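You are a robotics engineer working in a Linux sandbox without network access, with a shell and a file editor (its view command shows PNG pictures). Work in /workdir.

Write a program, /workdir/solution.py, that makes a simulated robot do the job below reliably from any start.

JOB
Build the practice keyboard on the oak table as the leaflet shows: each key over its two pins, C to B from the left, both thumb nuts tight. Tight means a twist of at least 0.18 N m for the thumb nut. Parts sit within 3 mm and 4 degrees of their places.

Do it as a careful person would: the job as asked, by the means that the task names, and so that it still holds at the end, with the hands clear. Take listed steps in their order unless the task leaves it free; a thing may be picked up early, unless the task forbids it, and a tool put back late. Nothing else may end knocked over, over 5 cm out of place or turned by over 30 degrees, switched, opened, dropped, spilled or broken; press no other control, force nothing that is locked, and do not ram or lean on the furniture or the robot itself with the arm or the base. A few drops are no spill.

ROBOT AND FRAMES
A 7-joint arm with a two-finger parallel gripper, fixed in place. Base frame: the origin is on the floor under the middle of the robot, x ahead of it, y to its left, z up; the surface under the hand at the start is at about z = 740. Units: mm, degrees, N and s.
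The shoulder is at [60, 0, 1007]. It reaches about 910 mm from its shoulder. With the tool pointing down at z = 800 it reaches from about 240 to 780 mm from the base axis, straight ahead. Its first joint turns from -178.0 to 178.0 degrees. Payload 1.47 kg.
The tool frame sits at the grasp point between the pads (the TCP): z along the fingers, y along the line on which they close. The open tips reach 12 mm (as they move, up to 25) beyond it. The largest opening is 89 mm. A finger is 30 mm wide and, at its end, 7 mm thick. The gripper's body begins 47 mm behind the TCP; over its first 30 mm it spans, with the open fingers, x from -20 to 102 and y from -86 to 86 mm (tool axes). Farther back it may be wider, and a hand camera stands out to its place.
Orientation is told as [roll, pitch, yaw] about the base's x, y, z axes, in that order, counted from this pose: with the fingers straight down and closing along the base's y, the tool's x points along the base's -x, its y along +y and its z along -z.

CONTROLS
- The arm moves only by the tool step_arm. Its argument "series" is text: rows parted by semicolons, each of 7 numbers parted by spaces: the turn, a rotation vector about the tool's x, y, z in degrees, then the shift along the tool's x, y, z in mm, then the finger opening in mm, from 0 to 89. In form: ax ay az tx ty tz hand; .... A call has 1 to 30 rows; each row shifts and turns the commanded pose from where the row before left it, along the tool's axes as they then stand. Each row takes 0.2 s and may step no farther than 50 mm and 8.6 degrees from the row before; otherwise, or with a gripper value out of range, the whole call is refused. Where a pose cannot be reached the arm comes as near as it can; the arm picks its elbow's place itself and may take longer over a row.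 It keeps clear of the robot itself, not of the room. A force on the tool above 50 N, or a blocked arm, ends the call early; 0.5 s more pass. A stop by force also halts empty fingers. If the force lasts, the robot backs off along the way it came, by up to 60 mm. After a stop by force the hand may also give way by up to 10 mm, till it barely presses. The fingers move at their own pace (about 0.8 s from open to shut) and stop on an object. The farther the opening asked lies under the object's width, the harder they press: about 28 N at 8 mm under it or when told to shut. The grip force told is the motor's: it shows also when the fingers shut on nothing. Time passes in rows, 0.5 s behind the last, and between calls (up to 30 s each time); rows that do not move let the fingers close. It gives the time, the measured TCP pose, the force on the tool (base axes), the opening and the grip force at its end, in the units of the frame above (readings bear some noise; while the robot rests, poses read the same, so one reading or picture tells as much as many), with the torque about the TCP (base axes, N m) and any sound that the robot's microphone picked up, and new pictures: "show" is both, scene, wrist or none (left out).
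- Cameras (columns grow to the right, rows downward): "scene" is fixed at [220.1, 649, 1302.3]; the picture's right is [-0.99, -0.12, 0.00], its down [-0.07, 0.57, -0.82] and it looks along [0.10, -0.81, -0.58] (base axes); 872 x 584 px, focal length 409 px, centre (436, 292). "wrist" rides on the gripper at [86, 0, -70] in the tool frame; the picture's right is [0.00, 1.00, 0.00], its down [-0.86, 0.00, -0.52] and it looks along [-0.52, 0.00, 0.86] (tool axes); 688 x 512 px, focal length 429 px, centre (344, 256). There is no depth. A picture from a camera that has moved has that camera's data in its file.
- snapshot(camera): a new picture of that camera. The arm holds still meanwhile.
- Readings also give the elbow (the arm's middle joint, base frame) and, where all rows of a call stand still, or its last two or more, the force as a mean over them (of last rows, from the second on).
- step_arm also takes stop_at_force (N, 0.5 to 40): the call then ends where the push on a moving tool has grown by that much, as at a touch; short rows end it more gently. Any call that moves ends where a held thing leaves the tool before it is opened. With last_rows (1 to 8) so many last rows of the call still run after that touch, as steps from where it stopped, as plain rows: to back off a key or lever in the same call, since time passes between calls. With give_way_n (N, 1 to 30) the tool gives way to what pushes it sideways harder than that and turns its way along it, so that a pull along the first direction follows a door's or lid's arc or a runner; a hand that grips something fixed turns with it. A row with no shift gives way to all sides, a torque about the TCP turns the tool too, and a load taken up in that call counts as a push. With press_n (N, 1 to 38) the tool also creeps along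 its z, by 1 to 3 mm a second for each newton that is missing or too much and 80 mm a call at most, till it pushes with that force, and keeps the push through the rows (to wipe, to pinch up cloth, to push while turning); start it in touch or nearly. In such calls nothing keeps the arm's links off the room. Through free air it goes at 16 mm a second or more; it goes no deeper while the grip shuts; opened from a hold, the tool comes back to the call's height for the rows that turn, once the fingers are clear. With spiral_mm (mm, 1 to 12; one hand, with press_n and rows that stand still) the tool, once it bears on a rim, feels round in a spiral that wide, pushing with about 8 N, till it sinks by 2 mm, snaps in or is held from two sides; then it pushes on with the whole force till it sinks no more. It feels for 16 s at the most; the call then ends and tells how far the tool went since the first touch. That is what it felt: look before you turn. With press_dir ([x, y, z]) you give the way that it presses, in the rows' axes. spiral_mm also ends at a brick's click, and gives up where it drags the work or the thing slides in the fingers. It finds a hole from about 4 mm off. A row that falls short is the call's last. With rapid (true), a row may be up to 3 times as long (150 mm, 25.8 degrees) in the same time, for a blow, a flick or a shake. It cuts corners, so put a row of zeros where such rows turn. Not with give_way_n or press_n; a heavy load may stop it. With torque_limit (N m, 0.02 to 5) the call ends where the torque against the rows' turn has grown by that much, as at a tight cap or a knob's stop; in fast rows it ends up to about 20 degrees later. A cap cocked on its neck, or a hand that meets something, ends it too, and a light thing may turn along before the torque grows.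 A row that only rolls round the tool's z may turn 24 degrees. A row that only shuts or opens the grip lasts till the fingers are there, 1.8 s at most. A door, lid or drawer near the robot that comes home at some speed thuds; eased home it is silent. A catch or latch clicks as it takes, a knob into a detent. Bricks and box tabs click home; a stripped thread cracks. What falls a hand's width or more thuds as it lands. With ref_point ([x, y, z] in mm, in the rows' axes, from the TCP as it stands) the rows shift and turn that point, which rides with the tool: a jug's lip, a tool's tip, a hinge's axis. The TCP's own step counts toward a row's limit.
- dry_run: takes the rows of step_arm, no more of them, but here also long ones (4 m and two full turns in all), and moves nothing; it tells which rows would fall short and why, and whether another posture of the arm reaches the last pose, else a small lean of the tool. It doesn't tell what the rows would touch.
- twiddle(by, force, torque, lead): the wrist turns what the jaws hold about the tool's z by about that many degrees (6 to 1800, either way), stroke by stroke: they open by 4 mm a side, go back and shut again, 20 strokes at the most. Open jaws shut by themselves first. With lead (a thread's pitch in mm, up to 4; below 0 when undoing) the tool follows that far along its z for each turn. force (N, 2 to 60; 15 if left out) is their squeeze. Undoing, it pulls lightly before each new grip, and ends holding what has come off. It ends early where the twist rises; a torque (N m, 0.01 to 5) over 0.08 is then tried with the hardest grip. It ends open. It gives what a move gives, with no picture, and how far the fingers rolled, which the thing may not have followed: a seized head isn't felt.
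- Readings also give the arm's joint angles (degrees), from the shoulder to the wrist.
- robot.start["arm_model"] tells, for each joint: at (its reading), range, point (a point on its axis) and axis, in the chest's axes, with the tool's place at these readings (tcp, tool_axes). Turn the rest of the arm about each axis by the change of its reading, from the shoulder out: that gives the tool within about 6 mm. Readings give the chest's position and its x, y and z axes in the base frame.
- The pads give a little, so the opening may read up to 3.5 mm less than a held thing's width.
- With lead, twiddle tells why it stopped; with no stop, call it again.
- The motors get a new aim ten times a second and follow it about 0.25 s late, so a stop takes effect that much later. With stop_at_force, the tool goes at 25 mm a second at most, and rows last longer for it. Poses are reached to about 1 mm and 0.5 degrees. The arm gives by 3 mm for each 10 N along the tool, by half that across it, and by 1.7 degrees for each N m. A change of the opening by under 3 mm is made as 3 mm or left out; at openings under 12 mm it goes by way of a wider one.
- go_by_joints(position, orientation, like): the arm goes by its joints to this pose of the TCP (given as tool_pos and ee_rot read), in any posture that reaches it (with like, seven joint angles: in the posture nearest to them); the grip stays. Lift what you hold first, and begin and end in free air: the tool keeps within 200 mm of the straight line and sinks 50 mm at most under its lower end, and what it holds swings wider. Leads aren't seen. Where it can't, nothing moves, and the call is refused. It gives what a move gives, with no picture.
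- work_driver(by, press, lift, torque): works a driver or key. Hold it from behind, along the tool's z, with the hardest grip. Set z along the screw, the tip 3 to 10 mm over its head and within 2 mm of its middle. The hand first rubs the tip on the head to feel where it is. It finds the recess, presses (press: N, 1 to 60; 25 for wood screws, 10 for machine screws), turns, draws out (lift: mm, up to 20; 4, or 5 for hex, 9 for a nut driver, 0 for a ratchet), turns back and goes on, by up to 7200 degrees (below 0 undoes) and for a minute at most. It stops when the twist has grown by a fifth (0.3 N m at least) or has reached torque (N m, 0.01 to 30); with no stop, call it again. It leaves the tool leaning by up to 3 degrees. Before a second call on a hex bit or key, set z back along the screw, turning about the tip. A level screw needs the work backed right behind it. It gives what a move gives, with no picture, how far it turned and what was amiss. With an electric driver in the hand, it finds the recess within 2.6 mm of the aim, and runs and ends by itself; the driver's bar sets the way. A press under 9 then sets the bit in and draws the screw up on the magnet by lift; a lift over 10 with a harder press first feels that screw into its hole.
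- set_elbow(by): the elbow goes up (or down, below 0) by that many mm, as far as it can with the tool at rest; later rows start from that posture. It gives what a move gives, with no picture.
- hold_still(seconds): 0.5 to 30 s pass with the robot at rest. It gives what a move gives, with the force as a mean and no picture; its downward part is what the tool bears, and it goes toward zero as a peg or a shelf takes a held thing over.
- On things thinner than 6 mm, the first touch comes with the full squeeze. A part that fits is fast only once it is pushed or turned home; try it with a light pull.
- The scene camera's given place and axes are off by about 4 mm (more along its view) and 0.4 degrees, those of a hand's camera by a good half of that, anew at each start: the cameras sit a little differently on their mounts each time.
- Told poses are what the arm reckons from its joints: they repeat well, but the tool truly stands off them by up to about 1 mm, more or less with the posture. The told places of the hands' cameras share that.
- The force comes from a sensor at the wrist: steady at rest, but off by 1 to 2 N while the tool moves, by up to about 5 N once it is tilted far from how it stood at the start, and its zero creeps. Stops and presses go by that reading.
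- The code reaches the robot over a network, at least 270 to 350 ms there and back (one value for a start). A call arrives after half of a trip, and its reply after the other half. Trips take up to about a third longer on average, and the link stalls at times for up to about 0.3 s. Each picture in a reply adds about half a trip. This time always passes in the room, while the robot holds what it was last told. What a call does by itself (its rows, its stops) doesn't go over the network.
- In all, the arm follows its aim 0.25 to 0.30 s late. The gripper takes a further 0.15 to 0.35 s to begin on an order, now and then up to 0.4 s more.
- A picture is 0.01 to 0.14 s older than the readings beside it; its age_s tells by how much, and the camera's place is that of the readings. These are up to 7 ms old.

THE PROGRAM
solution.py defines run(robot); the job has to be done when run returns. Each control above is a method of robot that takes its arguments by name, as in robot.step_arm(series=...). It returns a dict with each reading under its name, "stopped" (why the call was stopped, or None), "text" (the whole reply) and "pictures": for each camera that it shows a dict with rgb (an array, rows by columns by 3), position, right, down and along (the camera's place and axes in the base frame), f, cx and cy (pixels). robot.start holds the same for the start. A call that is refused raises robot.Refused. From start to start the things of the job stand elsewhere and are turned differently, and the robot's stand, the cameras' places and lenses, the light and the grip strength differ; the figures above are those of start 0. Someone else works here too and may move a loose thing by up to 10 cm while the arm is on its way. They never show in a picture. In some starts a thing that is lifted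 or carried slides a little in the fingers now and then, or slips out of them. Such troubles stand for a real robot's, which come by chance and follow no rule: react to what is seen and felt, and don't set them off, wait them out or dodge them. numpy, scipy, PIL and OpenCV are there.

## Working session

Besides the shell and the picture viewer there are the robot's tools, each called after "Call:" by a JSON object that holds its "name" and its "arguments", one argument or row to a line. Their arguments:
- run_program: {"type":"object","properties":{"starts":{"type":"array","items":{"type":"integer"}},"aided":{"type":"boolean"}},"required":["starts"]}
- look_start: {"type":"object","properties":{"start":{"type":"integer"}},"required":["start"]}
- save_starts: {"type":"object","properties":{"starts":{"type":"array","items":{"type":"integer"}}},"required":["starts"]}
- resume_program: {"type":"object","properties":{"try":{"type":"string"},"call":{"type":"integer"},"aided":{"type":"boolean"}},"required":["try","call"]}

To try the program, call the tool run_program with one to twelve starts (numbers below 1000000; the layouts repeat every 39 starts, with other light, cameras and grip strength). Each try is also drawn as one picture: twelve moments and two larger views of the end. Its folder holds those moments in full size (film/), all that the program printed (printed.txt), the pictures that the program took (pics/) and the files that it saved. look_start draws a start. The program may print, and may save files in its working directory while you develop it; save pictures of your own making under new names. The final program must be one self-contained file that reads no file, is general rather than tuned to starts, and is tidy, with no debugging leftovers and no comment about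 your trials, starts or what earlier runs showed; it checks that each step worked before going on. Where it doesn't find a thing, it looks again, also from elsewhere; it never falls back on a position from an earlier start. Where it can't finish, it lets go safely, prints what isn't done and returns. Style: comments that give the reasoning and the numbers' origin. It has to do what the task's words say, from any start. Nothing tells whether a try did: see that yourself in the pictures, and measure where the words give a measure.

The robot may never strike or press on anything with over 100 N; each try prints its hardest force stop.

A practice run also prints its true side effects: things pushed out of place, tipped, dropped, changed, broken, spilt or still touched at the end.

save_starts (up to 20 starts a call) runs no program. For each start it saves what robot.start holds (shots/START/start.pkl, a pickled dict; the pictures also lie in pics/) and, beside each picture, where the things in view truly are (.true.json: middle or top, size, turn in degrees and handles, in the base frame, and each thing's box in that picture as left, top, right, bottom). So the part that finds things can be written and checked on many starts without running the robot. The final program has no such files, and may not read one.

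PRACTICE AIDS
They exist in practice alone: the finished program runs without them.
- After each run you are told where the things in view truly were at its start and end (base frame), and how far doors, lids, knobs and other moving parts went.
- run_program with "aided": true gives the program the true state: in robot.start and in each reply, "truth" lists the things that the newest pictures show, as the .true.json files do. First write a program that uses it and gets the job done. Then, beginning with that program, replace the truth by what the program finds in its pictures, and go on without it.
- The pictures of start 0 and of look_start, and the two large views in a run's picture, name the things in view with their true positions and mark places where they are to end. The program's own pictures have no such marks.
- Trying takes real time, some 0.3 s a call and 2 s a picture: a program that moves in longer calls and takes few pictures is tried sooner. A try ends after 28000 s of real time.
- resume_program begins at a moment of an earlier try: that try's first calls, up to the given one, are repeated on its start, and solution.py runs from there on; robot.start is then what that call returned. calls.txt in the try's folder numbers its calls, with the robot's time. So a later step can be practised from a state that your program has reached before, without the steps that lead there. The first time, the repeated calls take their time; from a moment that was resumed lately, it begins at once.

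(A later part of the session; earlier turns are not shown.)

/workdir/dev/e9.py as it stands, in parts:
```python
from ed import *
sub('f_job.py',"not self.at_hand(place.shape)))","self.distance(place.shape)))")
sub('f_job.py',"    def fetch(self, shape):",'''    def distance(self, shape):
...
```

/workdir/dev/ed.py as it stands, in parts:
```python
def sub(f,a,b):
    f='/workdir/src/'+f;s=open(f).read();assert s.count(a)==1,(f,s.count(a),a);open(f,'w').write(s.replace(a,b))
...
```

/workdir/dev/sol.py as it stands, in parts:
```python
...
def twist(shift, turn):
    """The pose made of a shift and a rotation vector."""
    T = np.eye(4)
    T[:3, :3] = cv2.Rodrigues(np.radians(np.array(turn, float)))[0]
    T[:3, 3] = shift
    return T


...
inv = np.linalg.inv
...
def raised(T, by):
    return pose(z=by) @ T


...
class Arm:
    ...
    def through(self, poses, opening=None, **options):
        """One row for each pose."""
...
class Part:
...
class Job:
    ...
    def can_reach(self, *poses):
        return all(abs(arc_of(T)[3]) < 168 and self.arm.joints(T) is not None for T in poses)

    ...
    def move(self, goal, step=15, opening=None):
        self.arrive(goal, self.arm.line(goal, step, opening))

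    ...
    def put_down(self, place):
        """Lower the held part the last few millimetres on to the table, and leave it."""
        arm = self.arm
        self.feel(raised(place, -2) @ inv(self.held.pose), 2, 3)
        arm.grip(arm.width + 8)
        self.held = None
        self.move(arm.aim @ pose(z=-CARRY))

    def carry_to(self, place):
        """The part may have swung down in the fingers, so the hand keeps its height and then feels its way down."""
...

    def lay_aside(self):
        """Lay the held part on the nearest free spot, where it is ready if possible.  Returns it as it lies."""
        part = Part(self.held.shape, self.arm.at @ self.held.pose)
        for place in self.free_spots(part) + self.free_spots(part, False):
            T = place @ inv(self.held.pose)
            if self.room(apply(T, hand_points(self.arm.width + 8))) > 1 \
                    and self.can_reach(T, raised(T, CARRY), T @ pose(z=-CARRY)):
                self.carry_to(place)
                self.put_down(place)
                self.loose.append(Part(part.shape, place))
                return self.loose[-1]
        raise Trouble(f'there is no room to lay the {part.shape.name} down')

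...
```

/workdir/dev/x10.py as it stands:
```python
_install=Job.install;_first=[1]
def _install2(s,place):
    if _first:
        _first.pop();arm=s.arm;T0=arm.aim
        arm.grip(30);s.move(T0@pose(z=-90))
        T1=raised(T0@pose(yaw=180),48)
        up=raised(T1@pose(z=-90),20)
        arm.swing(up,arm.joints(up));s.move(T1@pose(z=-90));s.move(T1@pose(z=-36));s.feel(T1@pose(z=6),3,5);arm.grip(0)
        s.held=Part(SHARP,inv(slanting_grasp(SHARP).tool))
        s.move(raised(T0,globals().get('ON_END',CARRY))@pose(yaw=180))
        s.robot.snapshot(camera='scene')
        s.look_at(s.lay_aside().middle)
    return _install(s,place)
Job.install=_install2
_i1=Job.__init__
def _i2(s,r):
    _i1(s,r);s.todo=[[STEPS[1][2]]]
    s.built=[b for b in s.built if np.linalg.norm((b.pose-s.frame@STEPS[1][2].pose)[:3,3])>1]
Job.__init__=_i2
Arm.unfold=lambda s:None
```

Call:
{"name": "resume_program", "arguments": {
  "try": "runs/057_start162",
  "call": 471
}}

```text
start 162: the program ran to its end; ended at 1251 s after 173 calls; force stops 0; side effects: none; picture: runs/066_start162/film.png
truly, at the start (base frame, mm): red dot key middle [159.0, 576.0, 749.0], turned -130.0 degrees; orange dot key middle [349.0, 802.0, 749.0], turned -127.0 degrees; yellow dot key middle [51.0, 477.0, 749.0], turned 36.0 degrees; green dot key middle [207.0, 595.0, 749.0], turned 45.0 degrees; blue dot key middle [131.0, 477.0, 749.0], turned 45.0 degrees; purple dot key middle [276.0, 651.0, 749.0], turned 30.0 degrees; pink dot key middle [163.0, 509.0, 749.0], turned 45.0 degrees; sharp key middle [451.0, 50.0, 755.0], turned -137.0 degrees; sharp key middle [487.0, 104.0, 755.0], turned -132.0 degrees; sharp key middle [531.0, 118.0, 755.0], turned -140.0 degrees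; sharp key middle [534.0, 168.0, 755.0], turned -134.0 degrees; sharp key middle [592.0, 186.0, 755.0], turned 42.0 degrees; end block middle [628.0, 216.0, 756.0], turned -133.0 degrees; end block middle [697.0, 264.0, 756.0], turned -134.0 degrees; key rail middle [255.0, 291.0, 747.0], turned -43.0 degrees; thumb nut middle [582.0, -1.0, 747.0], turned -16.0 degrees
truly, at the end (base frame, mm): red dot key middle [359.0, 417.0, 778.0], turned -45.0 degrees; orange dot key middle [375.0, 400.0, 778.0], turned -45.0 degrees; yellow dot key middle [392.0, 383.0, 778.0], turned -45.0 degrees; green dot key middle [409.0, 367.0, 778.0], turned -45.0 degrees; blue dot key middle [425.0, 350.0, 778.0], turned -45.0 degrees; purple dot key middle [442.0, 334.0, 778.0], turned -46.0 degrees; pink dot key middle [458.0, 317.0, 778.0], turned -45.0 degrees; sharp key middle [383.0, 428.0, 784.0], turned -45.0 degrees; sharp key middle [403.0, 408.0, 784.0], turned -45.0 degrees; sharp key middle [458.0, 42.0, 839.0], turned 42.0 degrees; sharp key middle [451.0, 359.0, 784.0], turned -46.0 degrees; sharp key middle [470.0, 341.0, 784.0], turned -45.0 degrees; end block middle [628.0, 216.0, 756.0], turned -133.0 degrees; end block middle [697.0, 264.0, 756.0], turned -134.0 degrees; key rail middle [255.0, 291.0, 747.0], turned -43.0 degrees; thumb nut middle [582.0, -1.0, 747.0], turned -16.0 degrees
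Stopped: no sharp lies ready.  Not fitted: F sharp
```

```bash
cd /workdir; sed 's/ M [-0-9. ]* w/ w/; s/ q [-0-9 ]*/ /' $(ls -d runs/*_start162 | tail -1)/trace.txt | grep -v -E "overlook|snapshot" | cut -c1-170 | sed -n 9,48p
```

```text
#361 t873  move<build (-196.23 -254.07 194.79 | 179.99 -45.20 -0.00) F -0.8 0.9 -1.2 w 12.3 21.7 
#363 t876 go_by_joints travel<carry_to<lay_aside (-216.87 -253.93 194.59 | -92.11 -44.80 -0.30) F -0.5 0.4 -0.5 w 12.0 21.8 
#364 t880  carry_to<lay_aside<build (-216.73 -254.21 146.49 | -92.21 -44.80 -0.10) F -0.5 0.9 0.5 w 12.3 22.0 stopped in row 12: the force on the tool changed by as much 
#365 t881  feel<put_down<lay_aside (-216.73 -254.07 146.49 | -92.21 -44.80 -0.20) F -0.6 0.7 0.5 w 12.0 22.0 stopped in row 3: the force on the tool changed by as much as
#366 t883  grip<put_down<lay_aside (-216.73 -254.07 146.49 | -92.21 -44.80 -0.30) F -0.6 0.8 -0.4 w 20.4 0.0 
#367 t885  move<put_down<lay_aside (-214.03 -185.62 214.59 | -92.01 -44.80 -0.10) F -0.6 1.0 -0.6 w 20.4 0.0 
   parts 4 end(628,217,-43)1.00 key(255,291,137)1.00 thu(582,0,-0)1.00 thu(666,45,4)1.00
   fallen ['sharp'] views [0, 1, 2, 3]
   !! TROUBLE no sharp lies ready fetch<install<build
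#377 t909  grip<let_go<recover (-302.56 -187.72 263.69 | -37.41 -22.20 -0.00) F -0.3 0.0 -0.2 w 88.8 0.1 
#378 t910  rise<let_go<recover (-302.56 -187.72 263.69 | -37.51 -22.20 -0.00) F -0.3 0.0 -0.4 w 88.8 0.0 
   parts 2 key(256,291,136)0.97 thu(582,-0,-0)1.00
   fallen ['sharp'] views [4, 5, 6, 7]
   parts 5 key(256,291,-43)0.97 end(628,217,-43)0.93 end(697,264,-44)0.89 thu(582,-0,-0)1.00 thu(666,45,4)1.00
   fallen ['sharp'] views [8, 9, 10, 11, 12, 13, 14, 15, 16]
== F sharp at call 404
   !! TROUBLE no sharp lies ready fetch<install<build
#405 t970  grip<let_go<recover (-214.70 -323.43 288.49 | -44.41 -31.20 0.10) F 0.0 0.4 -0.1 w 88.8 0.0 
#406 t971  rise<let_go<recover (-214.70 -323.43 288.49 | -44.41 -31.20 0.10) F -0.2 0.3 -0.2 w 88.8 0.1 
   parts 4 end(697,265,-44)1.00 end(628,217,-43)0.99 thu(582,-0,-0)1.00 thu(665,45,4)1.00
   fallen ['sharp'] views [17, 18, 19, 20]
   parts 5 end(628,217,-43)1.00 key(256,291,-43)0.98 end(697,265,-44)0.88 thu(666,45,4)0.96 thu(583,-0,-0)0.94
   fallen ['sharp'] views [21, 22, 23, 24, 25, 26, 27, 28, 29]
== F sharp at call 433
   !! TROUBLE no sharp lies ready fetch<install<build
#434 t1040  grip<let_go<recover (-424.42 -279.82 264.19 | -68.61 -22.20 -0.10) F -0.5 0.5 -0.2 w 88.8 0.0 
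#435 t1041  rise<let_go<recover (-424.49 -279.89 264.19 | -68.61 -22.20 -0.10) F -0.4 0.4 0.0 w 88.8 0.1 
   parts 1 thu(582,-0,-0)1.00
   fallen ['sharp'] views [30, 31, 32, 33]
   parts 5 end(628,217,-43)0.98 key(256,291,-43)0.90 end(697,264,-44)0.81 thu(582,-0,-0)1.00 thu(666,45,4)0.76
   fallen ['sharp'] views [34, 35, 36, 37, 38, 39, 40, 41, 42]
== F sharp at call 465
   !! TROUBLE no sharp lies ready fetch<install<build
#466 t1121  grip<let_go<recover (-344.02 -293.07 267.59 | -56.71 -22.00 -0.10) F -0.3 0.3 0.1 w 88.8 0.0 
#467 t1122  rise<let_go<recover (-344.02 -293.07 267.59 | -56.71 -22.00 -0.10) F -0.5 0.3 -0.2 w 88.8 0.0 
   parts 2 thu(582,-0,-0)1.00 thu(666,45,4)1.00
   fallen ['sharp'] views [43, 44, 45, 46]
   parts 5 key(256,291,-43)0.97 end(628,217,-43)0.88 end(697,264,-44)0.84 thu(665,45,4)1.00 thu(582,-0,-0)0.98
   fallen ['sharp'] views [47, 48, 49, 50, 51, 52, 53, 54, 55]
== F sharp at call 494
```

```bash
cd /workdir/dev; export PYTHONPATH=.:$PYTHONPATH; cat > /tmp/e.py <<'E'
from ed import *
sub('f_job.py','''    def lay_aside(self):
''','''    def let_down(self, place):
        """A part that touches the table this early hangs on end.  Let down in an arc, it swings level in the pads."""
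        T = place @ inv(self.held.pose)
        length = self.arm.aim[2, 3] - T[2, 3] - 2
        arc = [twist(length * ((1 - np.cos(a)) * place[:3, 0] + [0, 0, np.sin(a)]), (0, 0, 0)) @ T
               for a in np.radians(range(90, 5, -3))]
        if length > 60 and self.can_reach(raised(arc[0], 15)):
            self.move(raised(self.arm.aim, 15))
            self.move(raised(arc[0], 15))
            self.arm.through(arc, stop_at_force=25)

    def lay_aside(self):
''')
sub('f_job.py','''                self.carry_to(place)
                self.put_down(place)
                self.loose.append(Part(part.shape, place))
''','''                self.carry_to(place)
                self.let_down(place)
                self.put_down(place)
                self.loose.append(Part(part.shape, place))
''')
E
python /tmp/e.py; python res.py 58 162 353 x10.py; awk 'length>120' sol.py | wc -l
```

```text
0
```

Call:
{"name": "resume_program", "arguments": {
  "try": "runs/057_start162",
  "call": 471
}}

```text
start 162: the program ran to its end; ended at 1045 s after 89 calls; force stops 0; side effects: none; picture: runs/067_start162/film.png
truly, at the start (base frame, mm): red dot key middle [159.0, 576.0, 749.0], turned -130.0 degrees; orange dot key middle [349.0, 802.0, 749.0], turned -127.0 degrees; yellow dot key middle [51.0, 477.0, 749.0], turned 36.0 degrees; green dot key middle [207.0, 595.0, 749.0], turned 45.0 degrees; blue dot key middle [131.0, 477.0, 749.0], turned 45.0 degrees; purple dot key middle [276.0, 651.0, 749.0], turned 30.0 degrees; pink dot key middle [163.0, 509.0, 749.0], turned 45.0 degrees; sharp key middle [451.0, 50.0, 755.0], turned -137.0 degrees; sharp key middle [487.0, 104.0, 755.0], turned -132.0 degrees; sharp key middle [531.0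, 118.0, 755.0], turned -140.0 degrees; sharp key middle [534.0, 168.0, 755.0], turned -134.0 degrees; sharp key middle [592.0, 186.0, 755.0], turned 42.0 degrees; end block middle [628.0, 216.0, 756.0], turned -133.0 degrees; end block middle [697.0, 264.0, 756.0], turned -134.0 degrees; key rail middle [255.0, 291.0, 747.0], turned -43.0 degrees; thumb nut middle [582.0, -1.0, 747.0], turned -16.0 degrees
truly, at the end (base frame, mm): red dot key middle [359.0, 417.0, 778.0], turned -45.0 degrees; orange dot key middle [375.0, 400.0, 778.0], turned -45.0 degrees; yellow dot key middle [392.0, 383.0, 778.0], turned -45.0 degrees; green dot key middle [409.0, 367.0, 778.0], turned -45.0 degrees; blue dot key middle [425.0, 350.0, 778.0], turned -45.0 degrees; purple dot key middle [442.0, 333.0, 778.0], turned -45.0 degrees; pink dot key middle [458.0, 317.0, 778.0], turned -45.0 degrees; sharp key middle [383.0, 428.0, 784.0], turned -45.0 degrees; sharp key middle [403.0, 408.0, 784.0], turned -45.0 degrees; sharp key middle [432.0, 378.0, 784.0], turned -45.0 degrees; sharp key middle [452.0, 359.0, 784.0], turned -44.0 degrees; sharp key middle [471.0, 341.0, 784.0], turned -45.0 degrees; end block middle [628.0, 216.0, 756.0], turned -133.0 degrees; end block middle [697.0, 264.0, 756.0], turned -134.0 degrees; key rail middle [255.0, 291.0, 747.0], turned -43.0 degrees; thumb nut middle [582.0, -1.0, 747.0], turned -16.0 degrees
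The keyboard is built.
```

```bash
cd /workdir; sed 's/ M [-0-9. ]* w/ w/; s/ q [-0-9 ]*/ /' $(ls -d runs/*_start162 | tail -1)/trace.txt | grep -v -E "overlook|snapshot" | cut -c1-170 | sed -n 10,24p
```

```text
#363 t876 go_by_joints travel<carry_to<lay_aside (-217.58 -254.49 194.89 | -92.01 -44.80 -0.30) F -0.2 0.6 -0.2 w 12.3 21.8 
#364 t880  carry_to<lay_aside<build (-217.02 -253.64 142.69 | -92.11 -44.70 -0.30) F -0.7 0.5 1.0 w 12.3 22.0 stopped in row 13: the force on the tool changed by as much 
#365 t881  move<let_down<lay_aside (-216.73 -254.07 157.49 | -92.11 -44.80 -0.30) F -0.4 0.7 -0.7 w 12.3 22.0 
#366 t883  move<let_down<lay_aside (-221.22 -363.74 156.09 | -92.41 -45.30 0.20) F -0.4 0.6 -0.8 w 12.3 21.7 
#367 t888  let_down<lay_aside<build (-214.98 -298.83 130.59 | -92.61 -47.50 0.20) F -0.6 0.6 -0.4 w 12.3 21.5 stopped in row 15: the force on the tool changed by as much 
#368 t890  feel<put_down<lay_aside (-215.19 -297.91 129.59 | -92.61 -47.60 0.30) F -0.6 0.5 0.4 w 12.3 21.7 stopped in row 3: the force on the tool changed by as much as 
#369 t891  grip<put_down<lay_aside (-215.26 -297.84 129.79 | -92.61 -47.60 0.30) F -0.4 0.5 0.4 w 20.4 0.0 
#370 t894  move<put_down<lay_aside (-211.92 -226.77 194.19 | -92.61 -47.60 0.30) F -0.3 0.7 -0.1 w 20.4 0.0 
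   parts 4 end(628,217,-43)1.00 key(256,291,137)1.00 thu(666,45,4)1.00 thu(582,-0,0)0.96
   fallen ['sharp'] views [0, 1, 2, 3] sharp q2 (-213.28 -253.23 -1.20 | -92.81 5.44 -0.00) 1.04 flat
#380 t917  grip<travel<take (-302.20 -187.51 263.99 | -37.81 -21.80 -0.10) F 0.0 0.0 -0.2 w 49.7 0.0 
#381 t921 go_by_joints travel<take<turn_over (-210.35 -199.34 114.39 | -93.01 -39.60 0.10) F -0.5 0.2 -0.2 w 49.7 0.0 
   fit sharp sight<take<turn_over (-213.39 -253.13 -1.19 | -92.76 5.44 0.00) moved [-0.1  -0.11 -0.  ] [0.   0.   0.05] [[89, 88], [51, 51], [14, 14], [18, 17]]
#383 t923  move<close_on<take (-212.84 -228.40 78.89 | -93.01 -39.60 -0.00) F -0.8 0.6 -0.4 w 20.8 0.1 
#384 t924  move<close_on<take (-213.19 -238.09 68.09 | -93.01 -39.60 -0.00) F -0.7 0.5 -0.2 w 20.8 0.0 
```

```bash
cd /workdir; ls; ls dev src; wc -l src/*.py; grep -n "def let_down" -A60 src/f_job.py
```

```text
dev
pics
runs
shots
solution.py
src
src_roll_backup
start0
view
dev:
_res.py
ba.py
ba_frame.py
ba_key.py
ba_pins.py
col.py
cr.py
cstat.py
data.py
dtest.py
e1.py
e2.py
e3.py
e4.py
e5.py
e6.py
e7.py
e8.py
e9.py
ed.py
f1.py
far.py
far2.py
final_v1.py
frameP.pkl
frames.pkl
frames.py
geo.py
ins.py
jb.py
lib0.py
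m2.py
mk.py
montage.py
nut2.py
nutg.py
nutt.py
ortho.py
plan39.py
plot.py
raw.py
res.py
seat.py
sm.py
sm.sh
sol.py
st.py
stats.py
t1.py
tr.sh
trace.py
v1.py
x1.py
x10.py
x2.py
x3.py
x4.py
x5.py
x6.py
x7.py
x8.py
x9.py

src:
a_head.py
b_things.py
c_arm.py
d_vision.py
e_plan.py
f_job.py
   72 src/a_head.py
  120 src/b_things.py
  143 src/c_arm.py
  540 src/d_vision.py
  118 src/e_plan.py
  684 src/f_job.py
 1677 total
318:    def let_down(self, place):
319-        """A part that touches the table this early hangs on end.  Let down in an arc, it swings level in the pads."""
320-        T = place @ inv(self.held.pose)
321-        length = self.arm.aim[2, 3] - T[2, 3] - 2
322-        arc = [twist(length * ((1 - np.cos(a)) * place[:3, 0] + [0, 0, np.sin(a)]), (0, 0, 0)) @ T
323-               for a in np.radians(range(90, 5, -3))]
324-        if length > 60 and self.can_reach(raised(arc[0], 15)):
325-            self.move(raised(self.arm.aim, 15))
326-            self.move(raised(arc[0], 15))
327-            self.arm.through(arc, stop_at_force=25)
328-
329-    def lay_aside(self):
330-        """Lay the held part on the nearest free spot, where it is ready if possible.  Returns it as it lies."""
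331-        part = Part(self.held.shape, self.arm.at @ self.held.pose)
332-        for place in self.free_spots(part) + self.free_spots(part, False):
333-            T = place @ inv(self.held.pose)
334-            if self.room(apply(T, hand_points(self.arm.width + 8))) > 1 \
335-                    and self.can_reach(T, raised(T, CARRY), T @ pose(z=-CARRY)):
336-                self.carry_to(place)
337-                self.let_down(place)
338-                self.put_down(place)
339-                self.loose.append(Part(part.shape, place))
340-                return self.loose[-1]
341-        raise Trouble(f'there is no room to lay the {part.shape.name} down')
342-
343-    def standing_room(self, part):
344-        """A pose on end for a fallen part, in which the hand can leave it and take it again from its top side."""
345-        upright = part.shape.upright
346-        tools = inv(part.shape.turn) @ slanting_grasp(part.shape).tool, slanting_grasp(upright).tool
347-        options = []
348-        for spot, along, yaw in product(self.spots, (-70, 0, 70), range(0, 360, 45)):
349-            foot = apply(spot, [along, 0, 0])
350-            stand = pose(*foot, yaw, 90) @ pose(-upright.back, 0, -upright.top / 2)
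351-            poses = [T for tool in tools for T in (stand @ tool, raised(stand @ tool, CARRY),
352-                                                   stand @ tool @ pose(z=-CARRY))]
353-            # Best is far from other things, from the ends of the arm's reach, and from the mast on its left.
354-            wrists = [(apply(T, [0, 0, -270]), arc_of(T)[3]) for T in poses]
355-            strain = max(abs(radius(p) - 480) + abs(turn) / 2 + 4 * max(bearing(p) - 60, 0) for p, turn in wrists)
356-            # In front of the frame the table's edge is near enough for a part to topple over it.
357-            strain += 2 * max(-100 - apply(inv(self.frame), foot)[0], 0)
358-            if self.room(foot, part) > 15:
359-                options.append((strain - min(self.room(foot, part), 150), stand, poses))
360-        for _, stand, poses in sorted(options, key=lambda option: option[0]):
361-            if self.room(np.array([apply(T, hand_points(45)) for T in poses]), part) > 15 and self.can_reach(*poses):
362-                return stand
363-        raise Trouble(f'there is no room to turn the {upright.name} over')
364-
365-    def turn_over(self, part):
366-        """Right a fallen part.  The fingers cannot lay it on a side that they hold, so it is stood on end between."""
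367-        upright, stand = part.shape.upright, self.standing_room(part)
368-        self.take(part, slanting_grasp(part.shape))
369-        self.lift()
370-        self.carry_to(stand @ inv(part.shape.turn))
371-        self.put_down(stand @ inv(part.shape.turn))
372-        grasp, pole = slanting_grasp(upright), Part(POLE, pose(*apply(stand, upright.middle)[:2], TABLE))
373-        self.travel(stand @ grasp.tool @ pose(z=-CARRY), around=pole)
374-        self.close_on(Part(upright, stand), grasp)
375-        self.move(raised(self.arm.aim, CARRY))
376-        self.look_at(self.lay_aside().middle)
377-
378-    def tip_over(self, nut):
```

```bash
cd /workdir; cat src/a_head.py src/b_things.py src/c_arm.py
```

```text
"""Builds the practice keyboard in the leaflet's order: white keys, sharps, end blocks, key rail, thumb nuts.

Everything is found with the hand camera.  Each part is looked at just before it is gripped, measured again
in the fingers, lowered over its pins by feel, and looked at once more where it sits.

Units are mm, degrees and N.  A pose is a 4x4 matrix.  The frame and every part have their own axes: x toward
the back of the keyboard, y to the player's left, z up.  A part's origin is the foot of its main hole; the
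frame's is on the table, under the middle of the row of balance pins.
"""
from collections import Counter, namedtuple
from contextlib import suppress
from functools import cache, cached_property
from itertools import product

import cv2
import numpy as np
from scipy.spatial.transform import Rotation


class Trouble(Exception):
    """A step did not work out."""


# ---------------------------------------------------------------- poses

def pose(x=0., y=0., z=0., yaw=0., pitch=0., roll=0.):
    T = np.eye(4)
    T[:3, :3] = Rotation.from_euler('ZYX', [yaw, pitch, roll], degrees=True).as_matrix()
    T[:3, 3] = x, y, z
    return T


def twist(shift, turn):
    """The pose made of a shift and a rotation vector."""
    T = np.eye(4)
    T[:3, :3] = cv2.Rodrigues(np.radians(np.array(turn, float)))[0]
    T[:3, 3] = shift
    return T


def hand_pose(x, y, z, yaw, lean=0., side=0.):
    """Fingers down, camera toward yaw; lean swings the fingers toward the camera's side."""
    return pose(x, y, z, yaw, -lean, side) @ np.diag([1., -1, -1, 1])


inv = np.linalg.inv


def apply(T, points):
    return np.asarray(points, float) @ T[:3, :3].T + T[:3, 3]


def turn_of(T):
    return Rotation.from_matrix(T[:3, :3]).as_rotvec(degrees=True)


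def yaw_of(T):
    return np.degrees(np.arctan2(T[1, 0], T[0, 0]))


def wrap(angle):
    return (angle + 180) % 360 - 180


def raised(T, by):
    return pose(z=by) @ T


def box(x0, x1, y0, y1, z0, z1):
    return np.array([[x, y, z] for x in (x0, x1) for y in (y0, y1) for z in (z0, z1)], float)


# ---------------------------------------------------------------- the things
# All sizes were triangulated from hand-camera pictures of the kit.

TABLE = 740.
# Heights over the table: where the keys, blocks, rail and nuts come to rest, and the tops of pins and studs.
KEY_SEAT, BLOCK_SEAT, RAIL_SEAT, NUT_SEAT = 29., 17., 49., 63.
KEY_TOP, PIN_TOP, STUD_TOP = 47., 56.2, 74.7
STUD_X, STUD_Y = -14., 98.

# An octave is 164 wide.  As on a piano, C to E share their 3/7 of it among five tails, F to B the rest among seven.
HEAD_PITCH = 164 / 7
SLOTS = ([82 - (k + .5) * 3 * HEAD_PITCH / 5 for k in range(5)]
         + [82 - 3 * HEAD_PITCH - (k + .5) * 4 * HEAD_PITCH / 7 for k in range(7)])
# Each white key: its slot and the hue of its dot.
WHITES = {'C': (0, 3), 'D': (2, 28), 'E': (4, 52), 'F': (5, 120), 'G': (7, 215), 'A': (9, 280), 'B': (11, 338)}

RED, GREEN, BLUE, GREY = np.array([[1., 0, 0], [0, 1, 0], [0, 0, 1], [.4, .4, .2]])
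ANY = np.zeros(3)


def oblong(x, length, width, z):
    return np.array([[x + a * length / 2, b * width / 2, z] for a, b in ((-1, -1), (1, -1), (1, 1), (-1, 1))])


def circle(x, r, z, n=12):
    a = np.arange(n) * 2 * np.pi / n
    return np.c_[x + r * np.cos(a), r * np.sin(a), np.full(n, z)]


def on_sides(profile):
    """The same patch on both sides of a key's tail, from its outline in x and height."""
    return [(np.c_[profile[:, 0], np.full(len(profile), y), profile[:, 1]], -GREY) for y in (-6.2, 6.2)]


class Shape:
    """What a thing looks like: convex solids, and flat marks on its faces.  The marks that face up are its patches.

    Each comes with a tone, the mix of colours that is stronger inside its outline than outside (ANY: unknown).
    """

    def __init__(self, name, kind, solids, marks=(), holes=(), upright=None, quarters=0, turn=np.eye(4)):
        self.name, self.kind, self.solids, self.marks, self.holes = name, kind, solids, marks, holes
        # For a thing that has fallen over: its upright shape, by how many quarters it has turned, and that turn.
        self.upright, self.quarters, self.turn = upright or self, quarters, turn
        self.corners, body = np.vstack([points for points, _ in solids]), solids[0][0]
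        (self.front, _, _), (self.back, _, self.height) = self.corners.min(0), self.corners.max(0)
        self.width, self.middle = np.ptp(body[:, 1]), np.array([(self.front + self.back) / 2, 0, self.height / 2])
        self.top = body[:, 2].max()
        self.patches = [mark for mark in marks if mark[0][:, 2].min() > self.top - 1]
        # Lying on a head that stands proud, it sinks about the head's rear edge till its back end is on the table.
        edge, proud = solids[-1][0][:, 0].max(), body[:, 2].min() - self.corners[:, 2].min()
        self.rest = pose(edge, pitch=np.degrees(np.arctan2(proud, self.back - edge))) @ pose(-edge)


@cache
def rolled(shape, quarters):
    """The shape as it lies after rolling over to its right by so many quarter turns."""
    if not quarters:
        return shape
    turn = pose(roll=90 * quarters)
    across = apply(turn, shape.solids[0][0])[:, 1]
    T = pose(0, -(across.min() + across.max()) / 2, -apply(turn, shape.corners)[:, 2].min()) @ turn
    solids, marks = ([(apply(T, points), tone) for points, tone in pieces] for pieces in (shape.solids, shape.marks))
    return Shape(shape.name, shape.kind, solids, marks, (), shape, quarters, T)


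# Two slots go through each key, and two lead weights show on its sides.
KEY_MARKS = [(oblong(x, length, 3.7, z), -GREY) for z in (0, 18) for x, length in ((0, 5), (47, 8.6))] \
    + [mark for x in (76.5, 92.5) for mark in on_sides(circle(x, 6.2, 0) + [0, 9, 0])]


def white_key(name):
    shift = 82 - (list(WHITES).index(name) + .5) * HEAD_PITCH - SLOTS[WHITES[name][0]]
    solids = [(box(-100, 102, -6.2, 6.2, 0, 18), ANY), (box(-148.5, -98, shift - 11.25, shift + 11.25, 0, 18), ANY)]
    shape = Shape(name + ' key', 'white', solids, KEY_MARKS, (0, 47))
    shape.hue, shape.dot = WHITES[name][1], circle(-131, 7, 18) + [0, shift, 0]
    return shape


WHITE_KEYS = {name: white_key(name) for name in WHITES}
SHARP = Shape('sharp', 'sharp',
              [(box(-26, 102, -6.2, 6.2, 0, 18), ANY),
               (np.vstack([box(-96, -24, -6.2, 6.2, 0, 18), box(-90.5, -24, -5, 5, 18, 30)]), ANY)],
              KEY_MARKS + on_sides(oblong(-60, 72, 24, 0) + [0, 18, 0]), (0, 47))
BLOCK = Shape('end block', 'block',
              [(np.vstack([box(-104, 115.5, -14, 14, 0, 32), box(-134.5, -104, -14, 14, 0, 14.5)]), ANY)],
              [(circle(x, 3.75, z), -GREY) for z in (0, 32) for x in (0, 91)], (0, 91))
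RAIL = Shape('key rail', 'rail', [(box(-111, 111, -7.5, 7.5, 0, 14), ANY)],
             [(circle(x, 3.75, 14), -RED) for x in (-98, 98)], (-98, 98))
# A nut's side has the table's colour, so only its top is looked for.
NUT = Shape('thumb nut', 'nut', [(circle(0, 12.9, 14, 24), ANY)], [(circle(0, 3.2, 14), -RED)], (0,))
# Under its disc of 10 mm is a collar of 4 mm.  On its rim, the nut has the collar toward x.
NUT_ON_RIM = Shape(NUT.name, NUT.kind,
                   [(apply(pose(z=12.9, pitch=90), np.vstack([circle(0, r, x, 16) for x in ends])), ANY)
                    for r, ends in ((12.9, (-5, 5)), (7.5, (5, 9)))], upright=NUT, quarters=1)
NUT_UPTURNED = Shape(NUT.name, NUT.kind, [(circle(0, 12.9, 10, 24), ANY)],
                     [(circle(0, 7.9, 14, 24), GREY), *NUT.marks], upright=NUT, quarters=2)
# The frame is known by its three felts.  BOARD and PINS enclose it.
FRAME = Shape('frame', 'frame',
              [(box(-141, -78.3, -82, 82, 17, 19), -RED), (box(80, 98, -82, 82, 27.7, 29), -RED),
               (box(-3, 3, -82, 82, 27.6, 29), -GREEN)])
BOARD = Shape('board', 'frame', [(box(-157, 109, -113, 113, 0, 17.5), ANY), (box(-157, 109, -84, 84, 0, 30), ANY),
                                 (box(-157, -146, -113, 113, 0, 35), ANY)])
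PINS = Shape('pins', 'frame', [(box(x - 3, x + 3, -80, 80, 0, PIN_TOP), ANY) for x in (0, 47)]
             + [(box(x - 5, x + 5, y - 5, y + 5, 0, STUD_TOP), ANY) for x in (STUD_X, 77) for y in (-STUD_Y, STUD_Y)])
# The room given to a part that stands on end.
POLE = Shape('pole', 'pole', [(box(-40, 40, -40, 40, 0, 280), ANY)])
# The leaflet leans back on a stand; its origin is the middle of its lower edge.
LEAFLET = np.array([[x, y, z] for x, z in ((0, 0), (160, 268), (175, 0)) for y in (-222, 222)], float)

SIDES = {'left': STUD_Y, 'right': -STUD_Y}
Place = namedtuple('Place', 'name shape pose')
# The leaflet's steps 2 to 6; its step 1 is the frame, which lies ready.
STEPS = [[Place(name + ' key', WHITE_KEYS[name], pose(0, SLOTS[slot], KEY_SEAT)) for name, (slot, _) in WHITES.items()],
         [Place(name + ' sharp', SHARP, pose(0, SLOTS[WHITES[name][0] + 1], KEY_SEAT)) for name in 'CDFGA'],
         [Place(side + ' end block', BLOCK, pose(STUD_X, y, BLOCK_SEAT)) for side, y in SIDES.items()],
         [Place('key rail', RAIL, pose(STUD_X, 0, RAIL_SEAT, 90))],
         [Place(side + ' thumb nut', NUT, pose(STUD_X, y, NUT_SEAT)) for side, y in SIDES.items()]]


# ---------------------------------------------------------------- the arm

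SHOULDER = np.array([60., 0.])
MAST = 135.                     # the bearing of the stand's mast, as seen from the shoulder
REACH = 980.                    # nothing farther from the shoulder can be one of the parts
LEVEL = np.diag([-1., 1, -1])   # the tool's axes at roll = pitch = yaw = 0


def bearing(p):
    return np.degrees(np.arctan2(p[1] - SHOULDER[1], p[0] - SHOULDER[0]))


def radius(p):
    return np.hypot(p[0] - SHOULDER[0], p[1] - SHOULDER[1])


def polar(r, angle):
    return SHOULDER + r * np.array([np.cos(np.radians(angle)), np.sin(np.radians(angle))])


def tip_length(opening):
    """How far the fingertips reach beyond the TCP (felt against the table at these openings)."""
    return np.interp(opening, [0, 13, 28, 50, 70, 89], [24.7, 25.8, 25.4, 23.5, 19.5, 12.4])


class Arm:
    def __init__(self, robot):
        self.robot = robot
        start, model = robot.start, robot.start['arm_model']
        axes, origin = np.array(start['chest axes']).T, np.array(start['chest position'])
        self.zero, self.limits = np.array(model['at']), np.array(model['range'])
        self.pivots = np.array(model['point']) @ axes.T + origin
        self.hinges = np.array(model['axis']) @ axes.T
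        self.hinges /= np.linalg.norm(self.hinges, axis=1)[:, None]
        self.home = twist(axes @ model['tcp'] + origin, (0, 0, 0))
        self.home[:3, :3] = axes @ np.array(model['tool_axes']).T
        self.opening, self.aim = 89., self.home
        self.note(start)
        self.aim = self.at

    def note(self, reading):
        """Take in a reply.  Returns why the arm stopped early, or None."""
        self.width, self.angles = reading['width'], np.array(reading['joint angles'])
        self.at = pose(*reading['tool_pos'], *reading['ee_rot'][::-1])
        self.at[:3, :3] = self.at[:3, :3] @ LEVEL
        # Rows are relative, so the commanded pose is only reckoned.  The arm follows it in steps of about 1 mm
        # and 0.5 degrees; whatever the measured pose differs by beyond half a step corrects the reckoning.
        shift, turn = (self.at - self.aim)[:3, 3], turn_of(self.at @ inv(self.aim))
        aim = twist((0, 0, 0), np.clip(-turn, -.3, .3)) @ self.at
        aim[:3, 3] = self.at[:3, 3] - np.clip(.8 * shift, -.5, .5)
        self.aim = aim
        return reading['stopped']

    def forward(self, q):
        """The tool's pose at these joint angles, and its Jacobian (a radian counts as 300 mm)."""
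        T, hinges, pivots = np.eye(4), [], []
        for hinge, pivot, angle in zip(self.hinges, self.pivots, q - self.zero):
            hinges.append(T[:3, :3] @ hinge)
            pivots.append(apply(T, pivot))
            joint = twist((0, 0, 0), hinge * angle)
            joint[:3, 3] = pivot - joint[:3, :3] @ pivot
            T = T @ joint
        T, hinges = T @ self.home, np.array(hinges)
        return T, np.vstack([np.cross(hinges, T[:3, 3] - pivots).T, 300 * hinges.T])

    def joints(self, T):
        """Joint angles for T with the elbow up and a margin to every limit, or None."""
        if np.linalg.norm(apply(T, [0, 0, -270]) - self.pivots[1]) > 725:   # the arm's length up to there
            return None
        toward = bearing(T[:2, 3])
        q = np.array([toward, 15, 0, 110, 0, 50, wrap(toward - np.degrees(np.arctan2(T[0, 1], -T[1, 1])))])
        moving = [0, 1, 3, 4, 5, 6]
        for _ in range(30):
            here, J = self.forward(q)
            miss = np.r_[T[:3, 3] - here[:3, 3], 300 * np.radians(turn_of(T @ inv(here)))]
            if np.linalg.norm(miss) < .1:
                q[6] = wrap(q[6])
                # Below 38 degrees of elbow bend the arm is stretched out.
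                inside = np.all((q > self.limits[:, 0] + .5) & (q < self.limits[:, 1] - .5)) and q[3] > 38
                return q if inside else None
            J = J[:, moving]
            step = np.degrees(np.linalg.solve(J.T @ J + 25 * np.eye(6), J.T @ miss))
            q[moving] += step * min(1, 20 / abs(step).max())
        return None

    def order(self, control, **arguments):
        """Use one of the robot's controls.  Returns why the arm stopped early, or None."""
        try:
            return self.note(getattr(self.robot, control)(**arguments))
        except self.robot.Refused as refusal:
            self.aim = self.at
            raise Trouble(refusal) from None

    def path(self, start, end):
        """The tool's poses while the joints go evenly from one set of angles to another."""
        return [self.forward(q)[0] for q in np.linspace(start, end, int(abs(end - start).sum() / 3) + 2)[1:]]

    def swing(self, T, angles):
        """Go by the joints.  Unlike rows, this keeps the elbow up and brings the wrist back from its stops."""
        self.aim = T
        orientation = Rotation.from_matrix(T[:3, :3] @ LEVEL).as_euler('xyz', degrees=True)
        try:
            return self.order('go_by_joints', position=T[:3, 3].tolist(), orientation=orientation.tolist(),
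                              like=angles.tolist())
        except Trouble:   # the elbow would come near the stand's mast; with rows the arm steers it round
            return self.through(self.path(self.angles, angles) + [T])

    def unfold(self):
        """Set the upper arm upright, fingers down.  An elbow that is out to one side can then come round
        about the upper arm; swung round from where it is, it would dip the hand toward the table."""
        first, _, third, *_, last = self.angles
        angles = np.array([first, 0, third, 100, 0, 80, last])
        self.swing(self.forward(angles)[0], angles)

    def through(self, poses, opening=None, **options):
        """One row for each pose."""
        if opening is not None:
            self.opening = float(opening)
        for first in range(0, len(poses), 30):
            rows = []
            for T in poses[first:first + 30]:
                step, self.aim = inv(self.aim) @ T, T
                rows.append(' '.join('%.3f' % n for n in (*turn_of(step), *step[:3, 3], self.opening)))
            stopped = self.order('step_arm', series='; '.join(rows), **options)
            if stopped or np.linalg.norm((self.at - T)[:3, 3]) > 12:
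                return stopped or 'the arm has fallen short'
        return None

    def line(self, goal, step=30., opening=None, **options):
        shift, turn = goal[:3, 3] - self.aim[:3, 3], turn_of(inv(self.aim) @ goal)
        n = int(max(1, np.ceil(np.linalg.norm(shift) / step), np.ceil(np.linalg.norm(turn) / 7)))
        poses = [twist(shift * k / n, (0, 0, 0)) @ self.aim @ twist((0, 0, 0), turn * k / n)
                 for k in range(1, n + 1)]
        return self.through(poses, opening, **options)

    def grip(self, opening):
        return self.through([self.aim] * 3, opening)

    def spiral(self):
        """Feel round for the hole, and go down it as far as 3 N will take the part."""
        return self.through([self.aim] * 2, press_n=3, spiral_mm=3)
```

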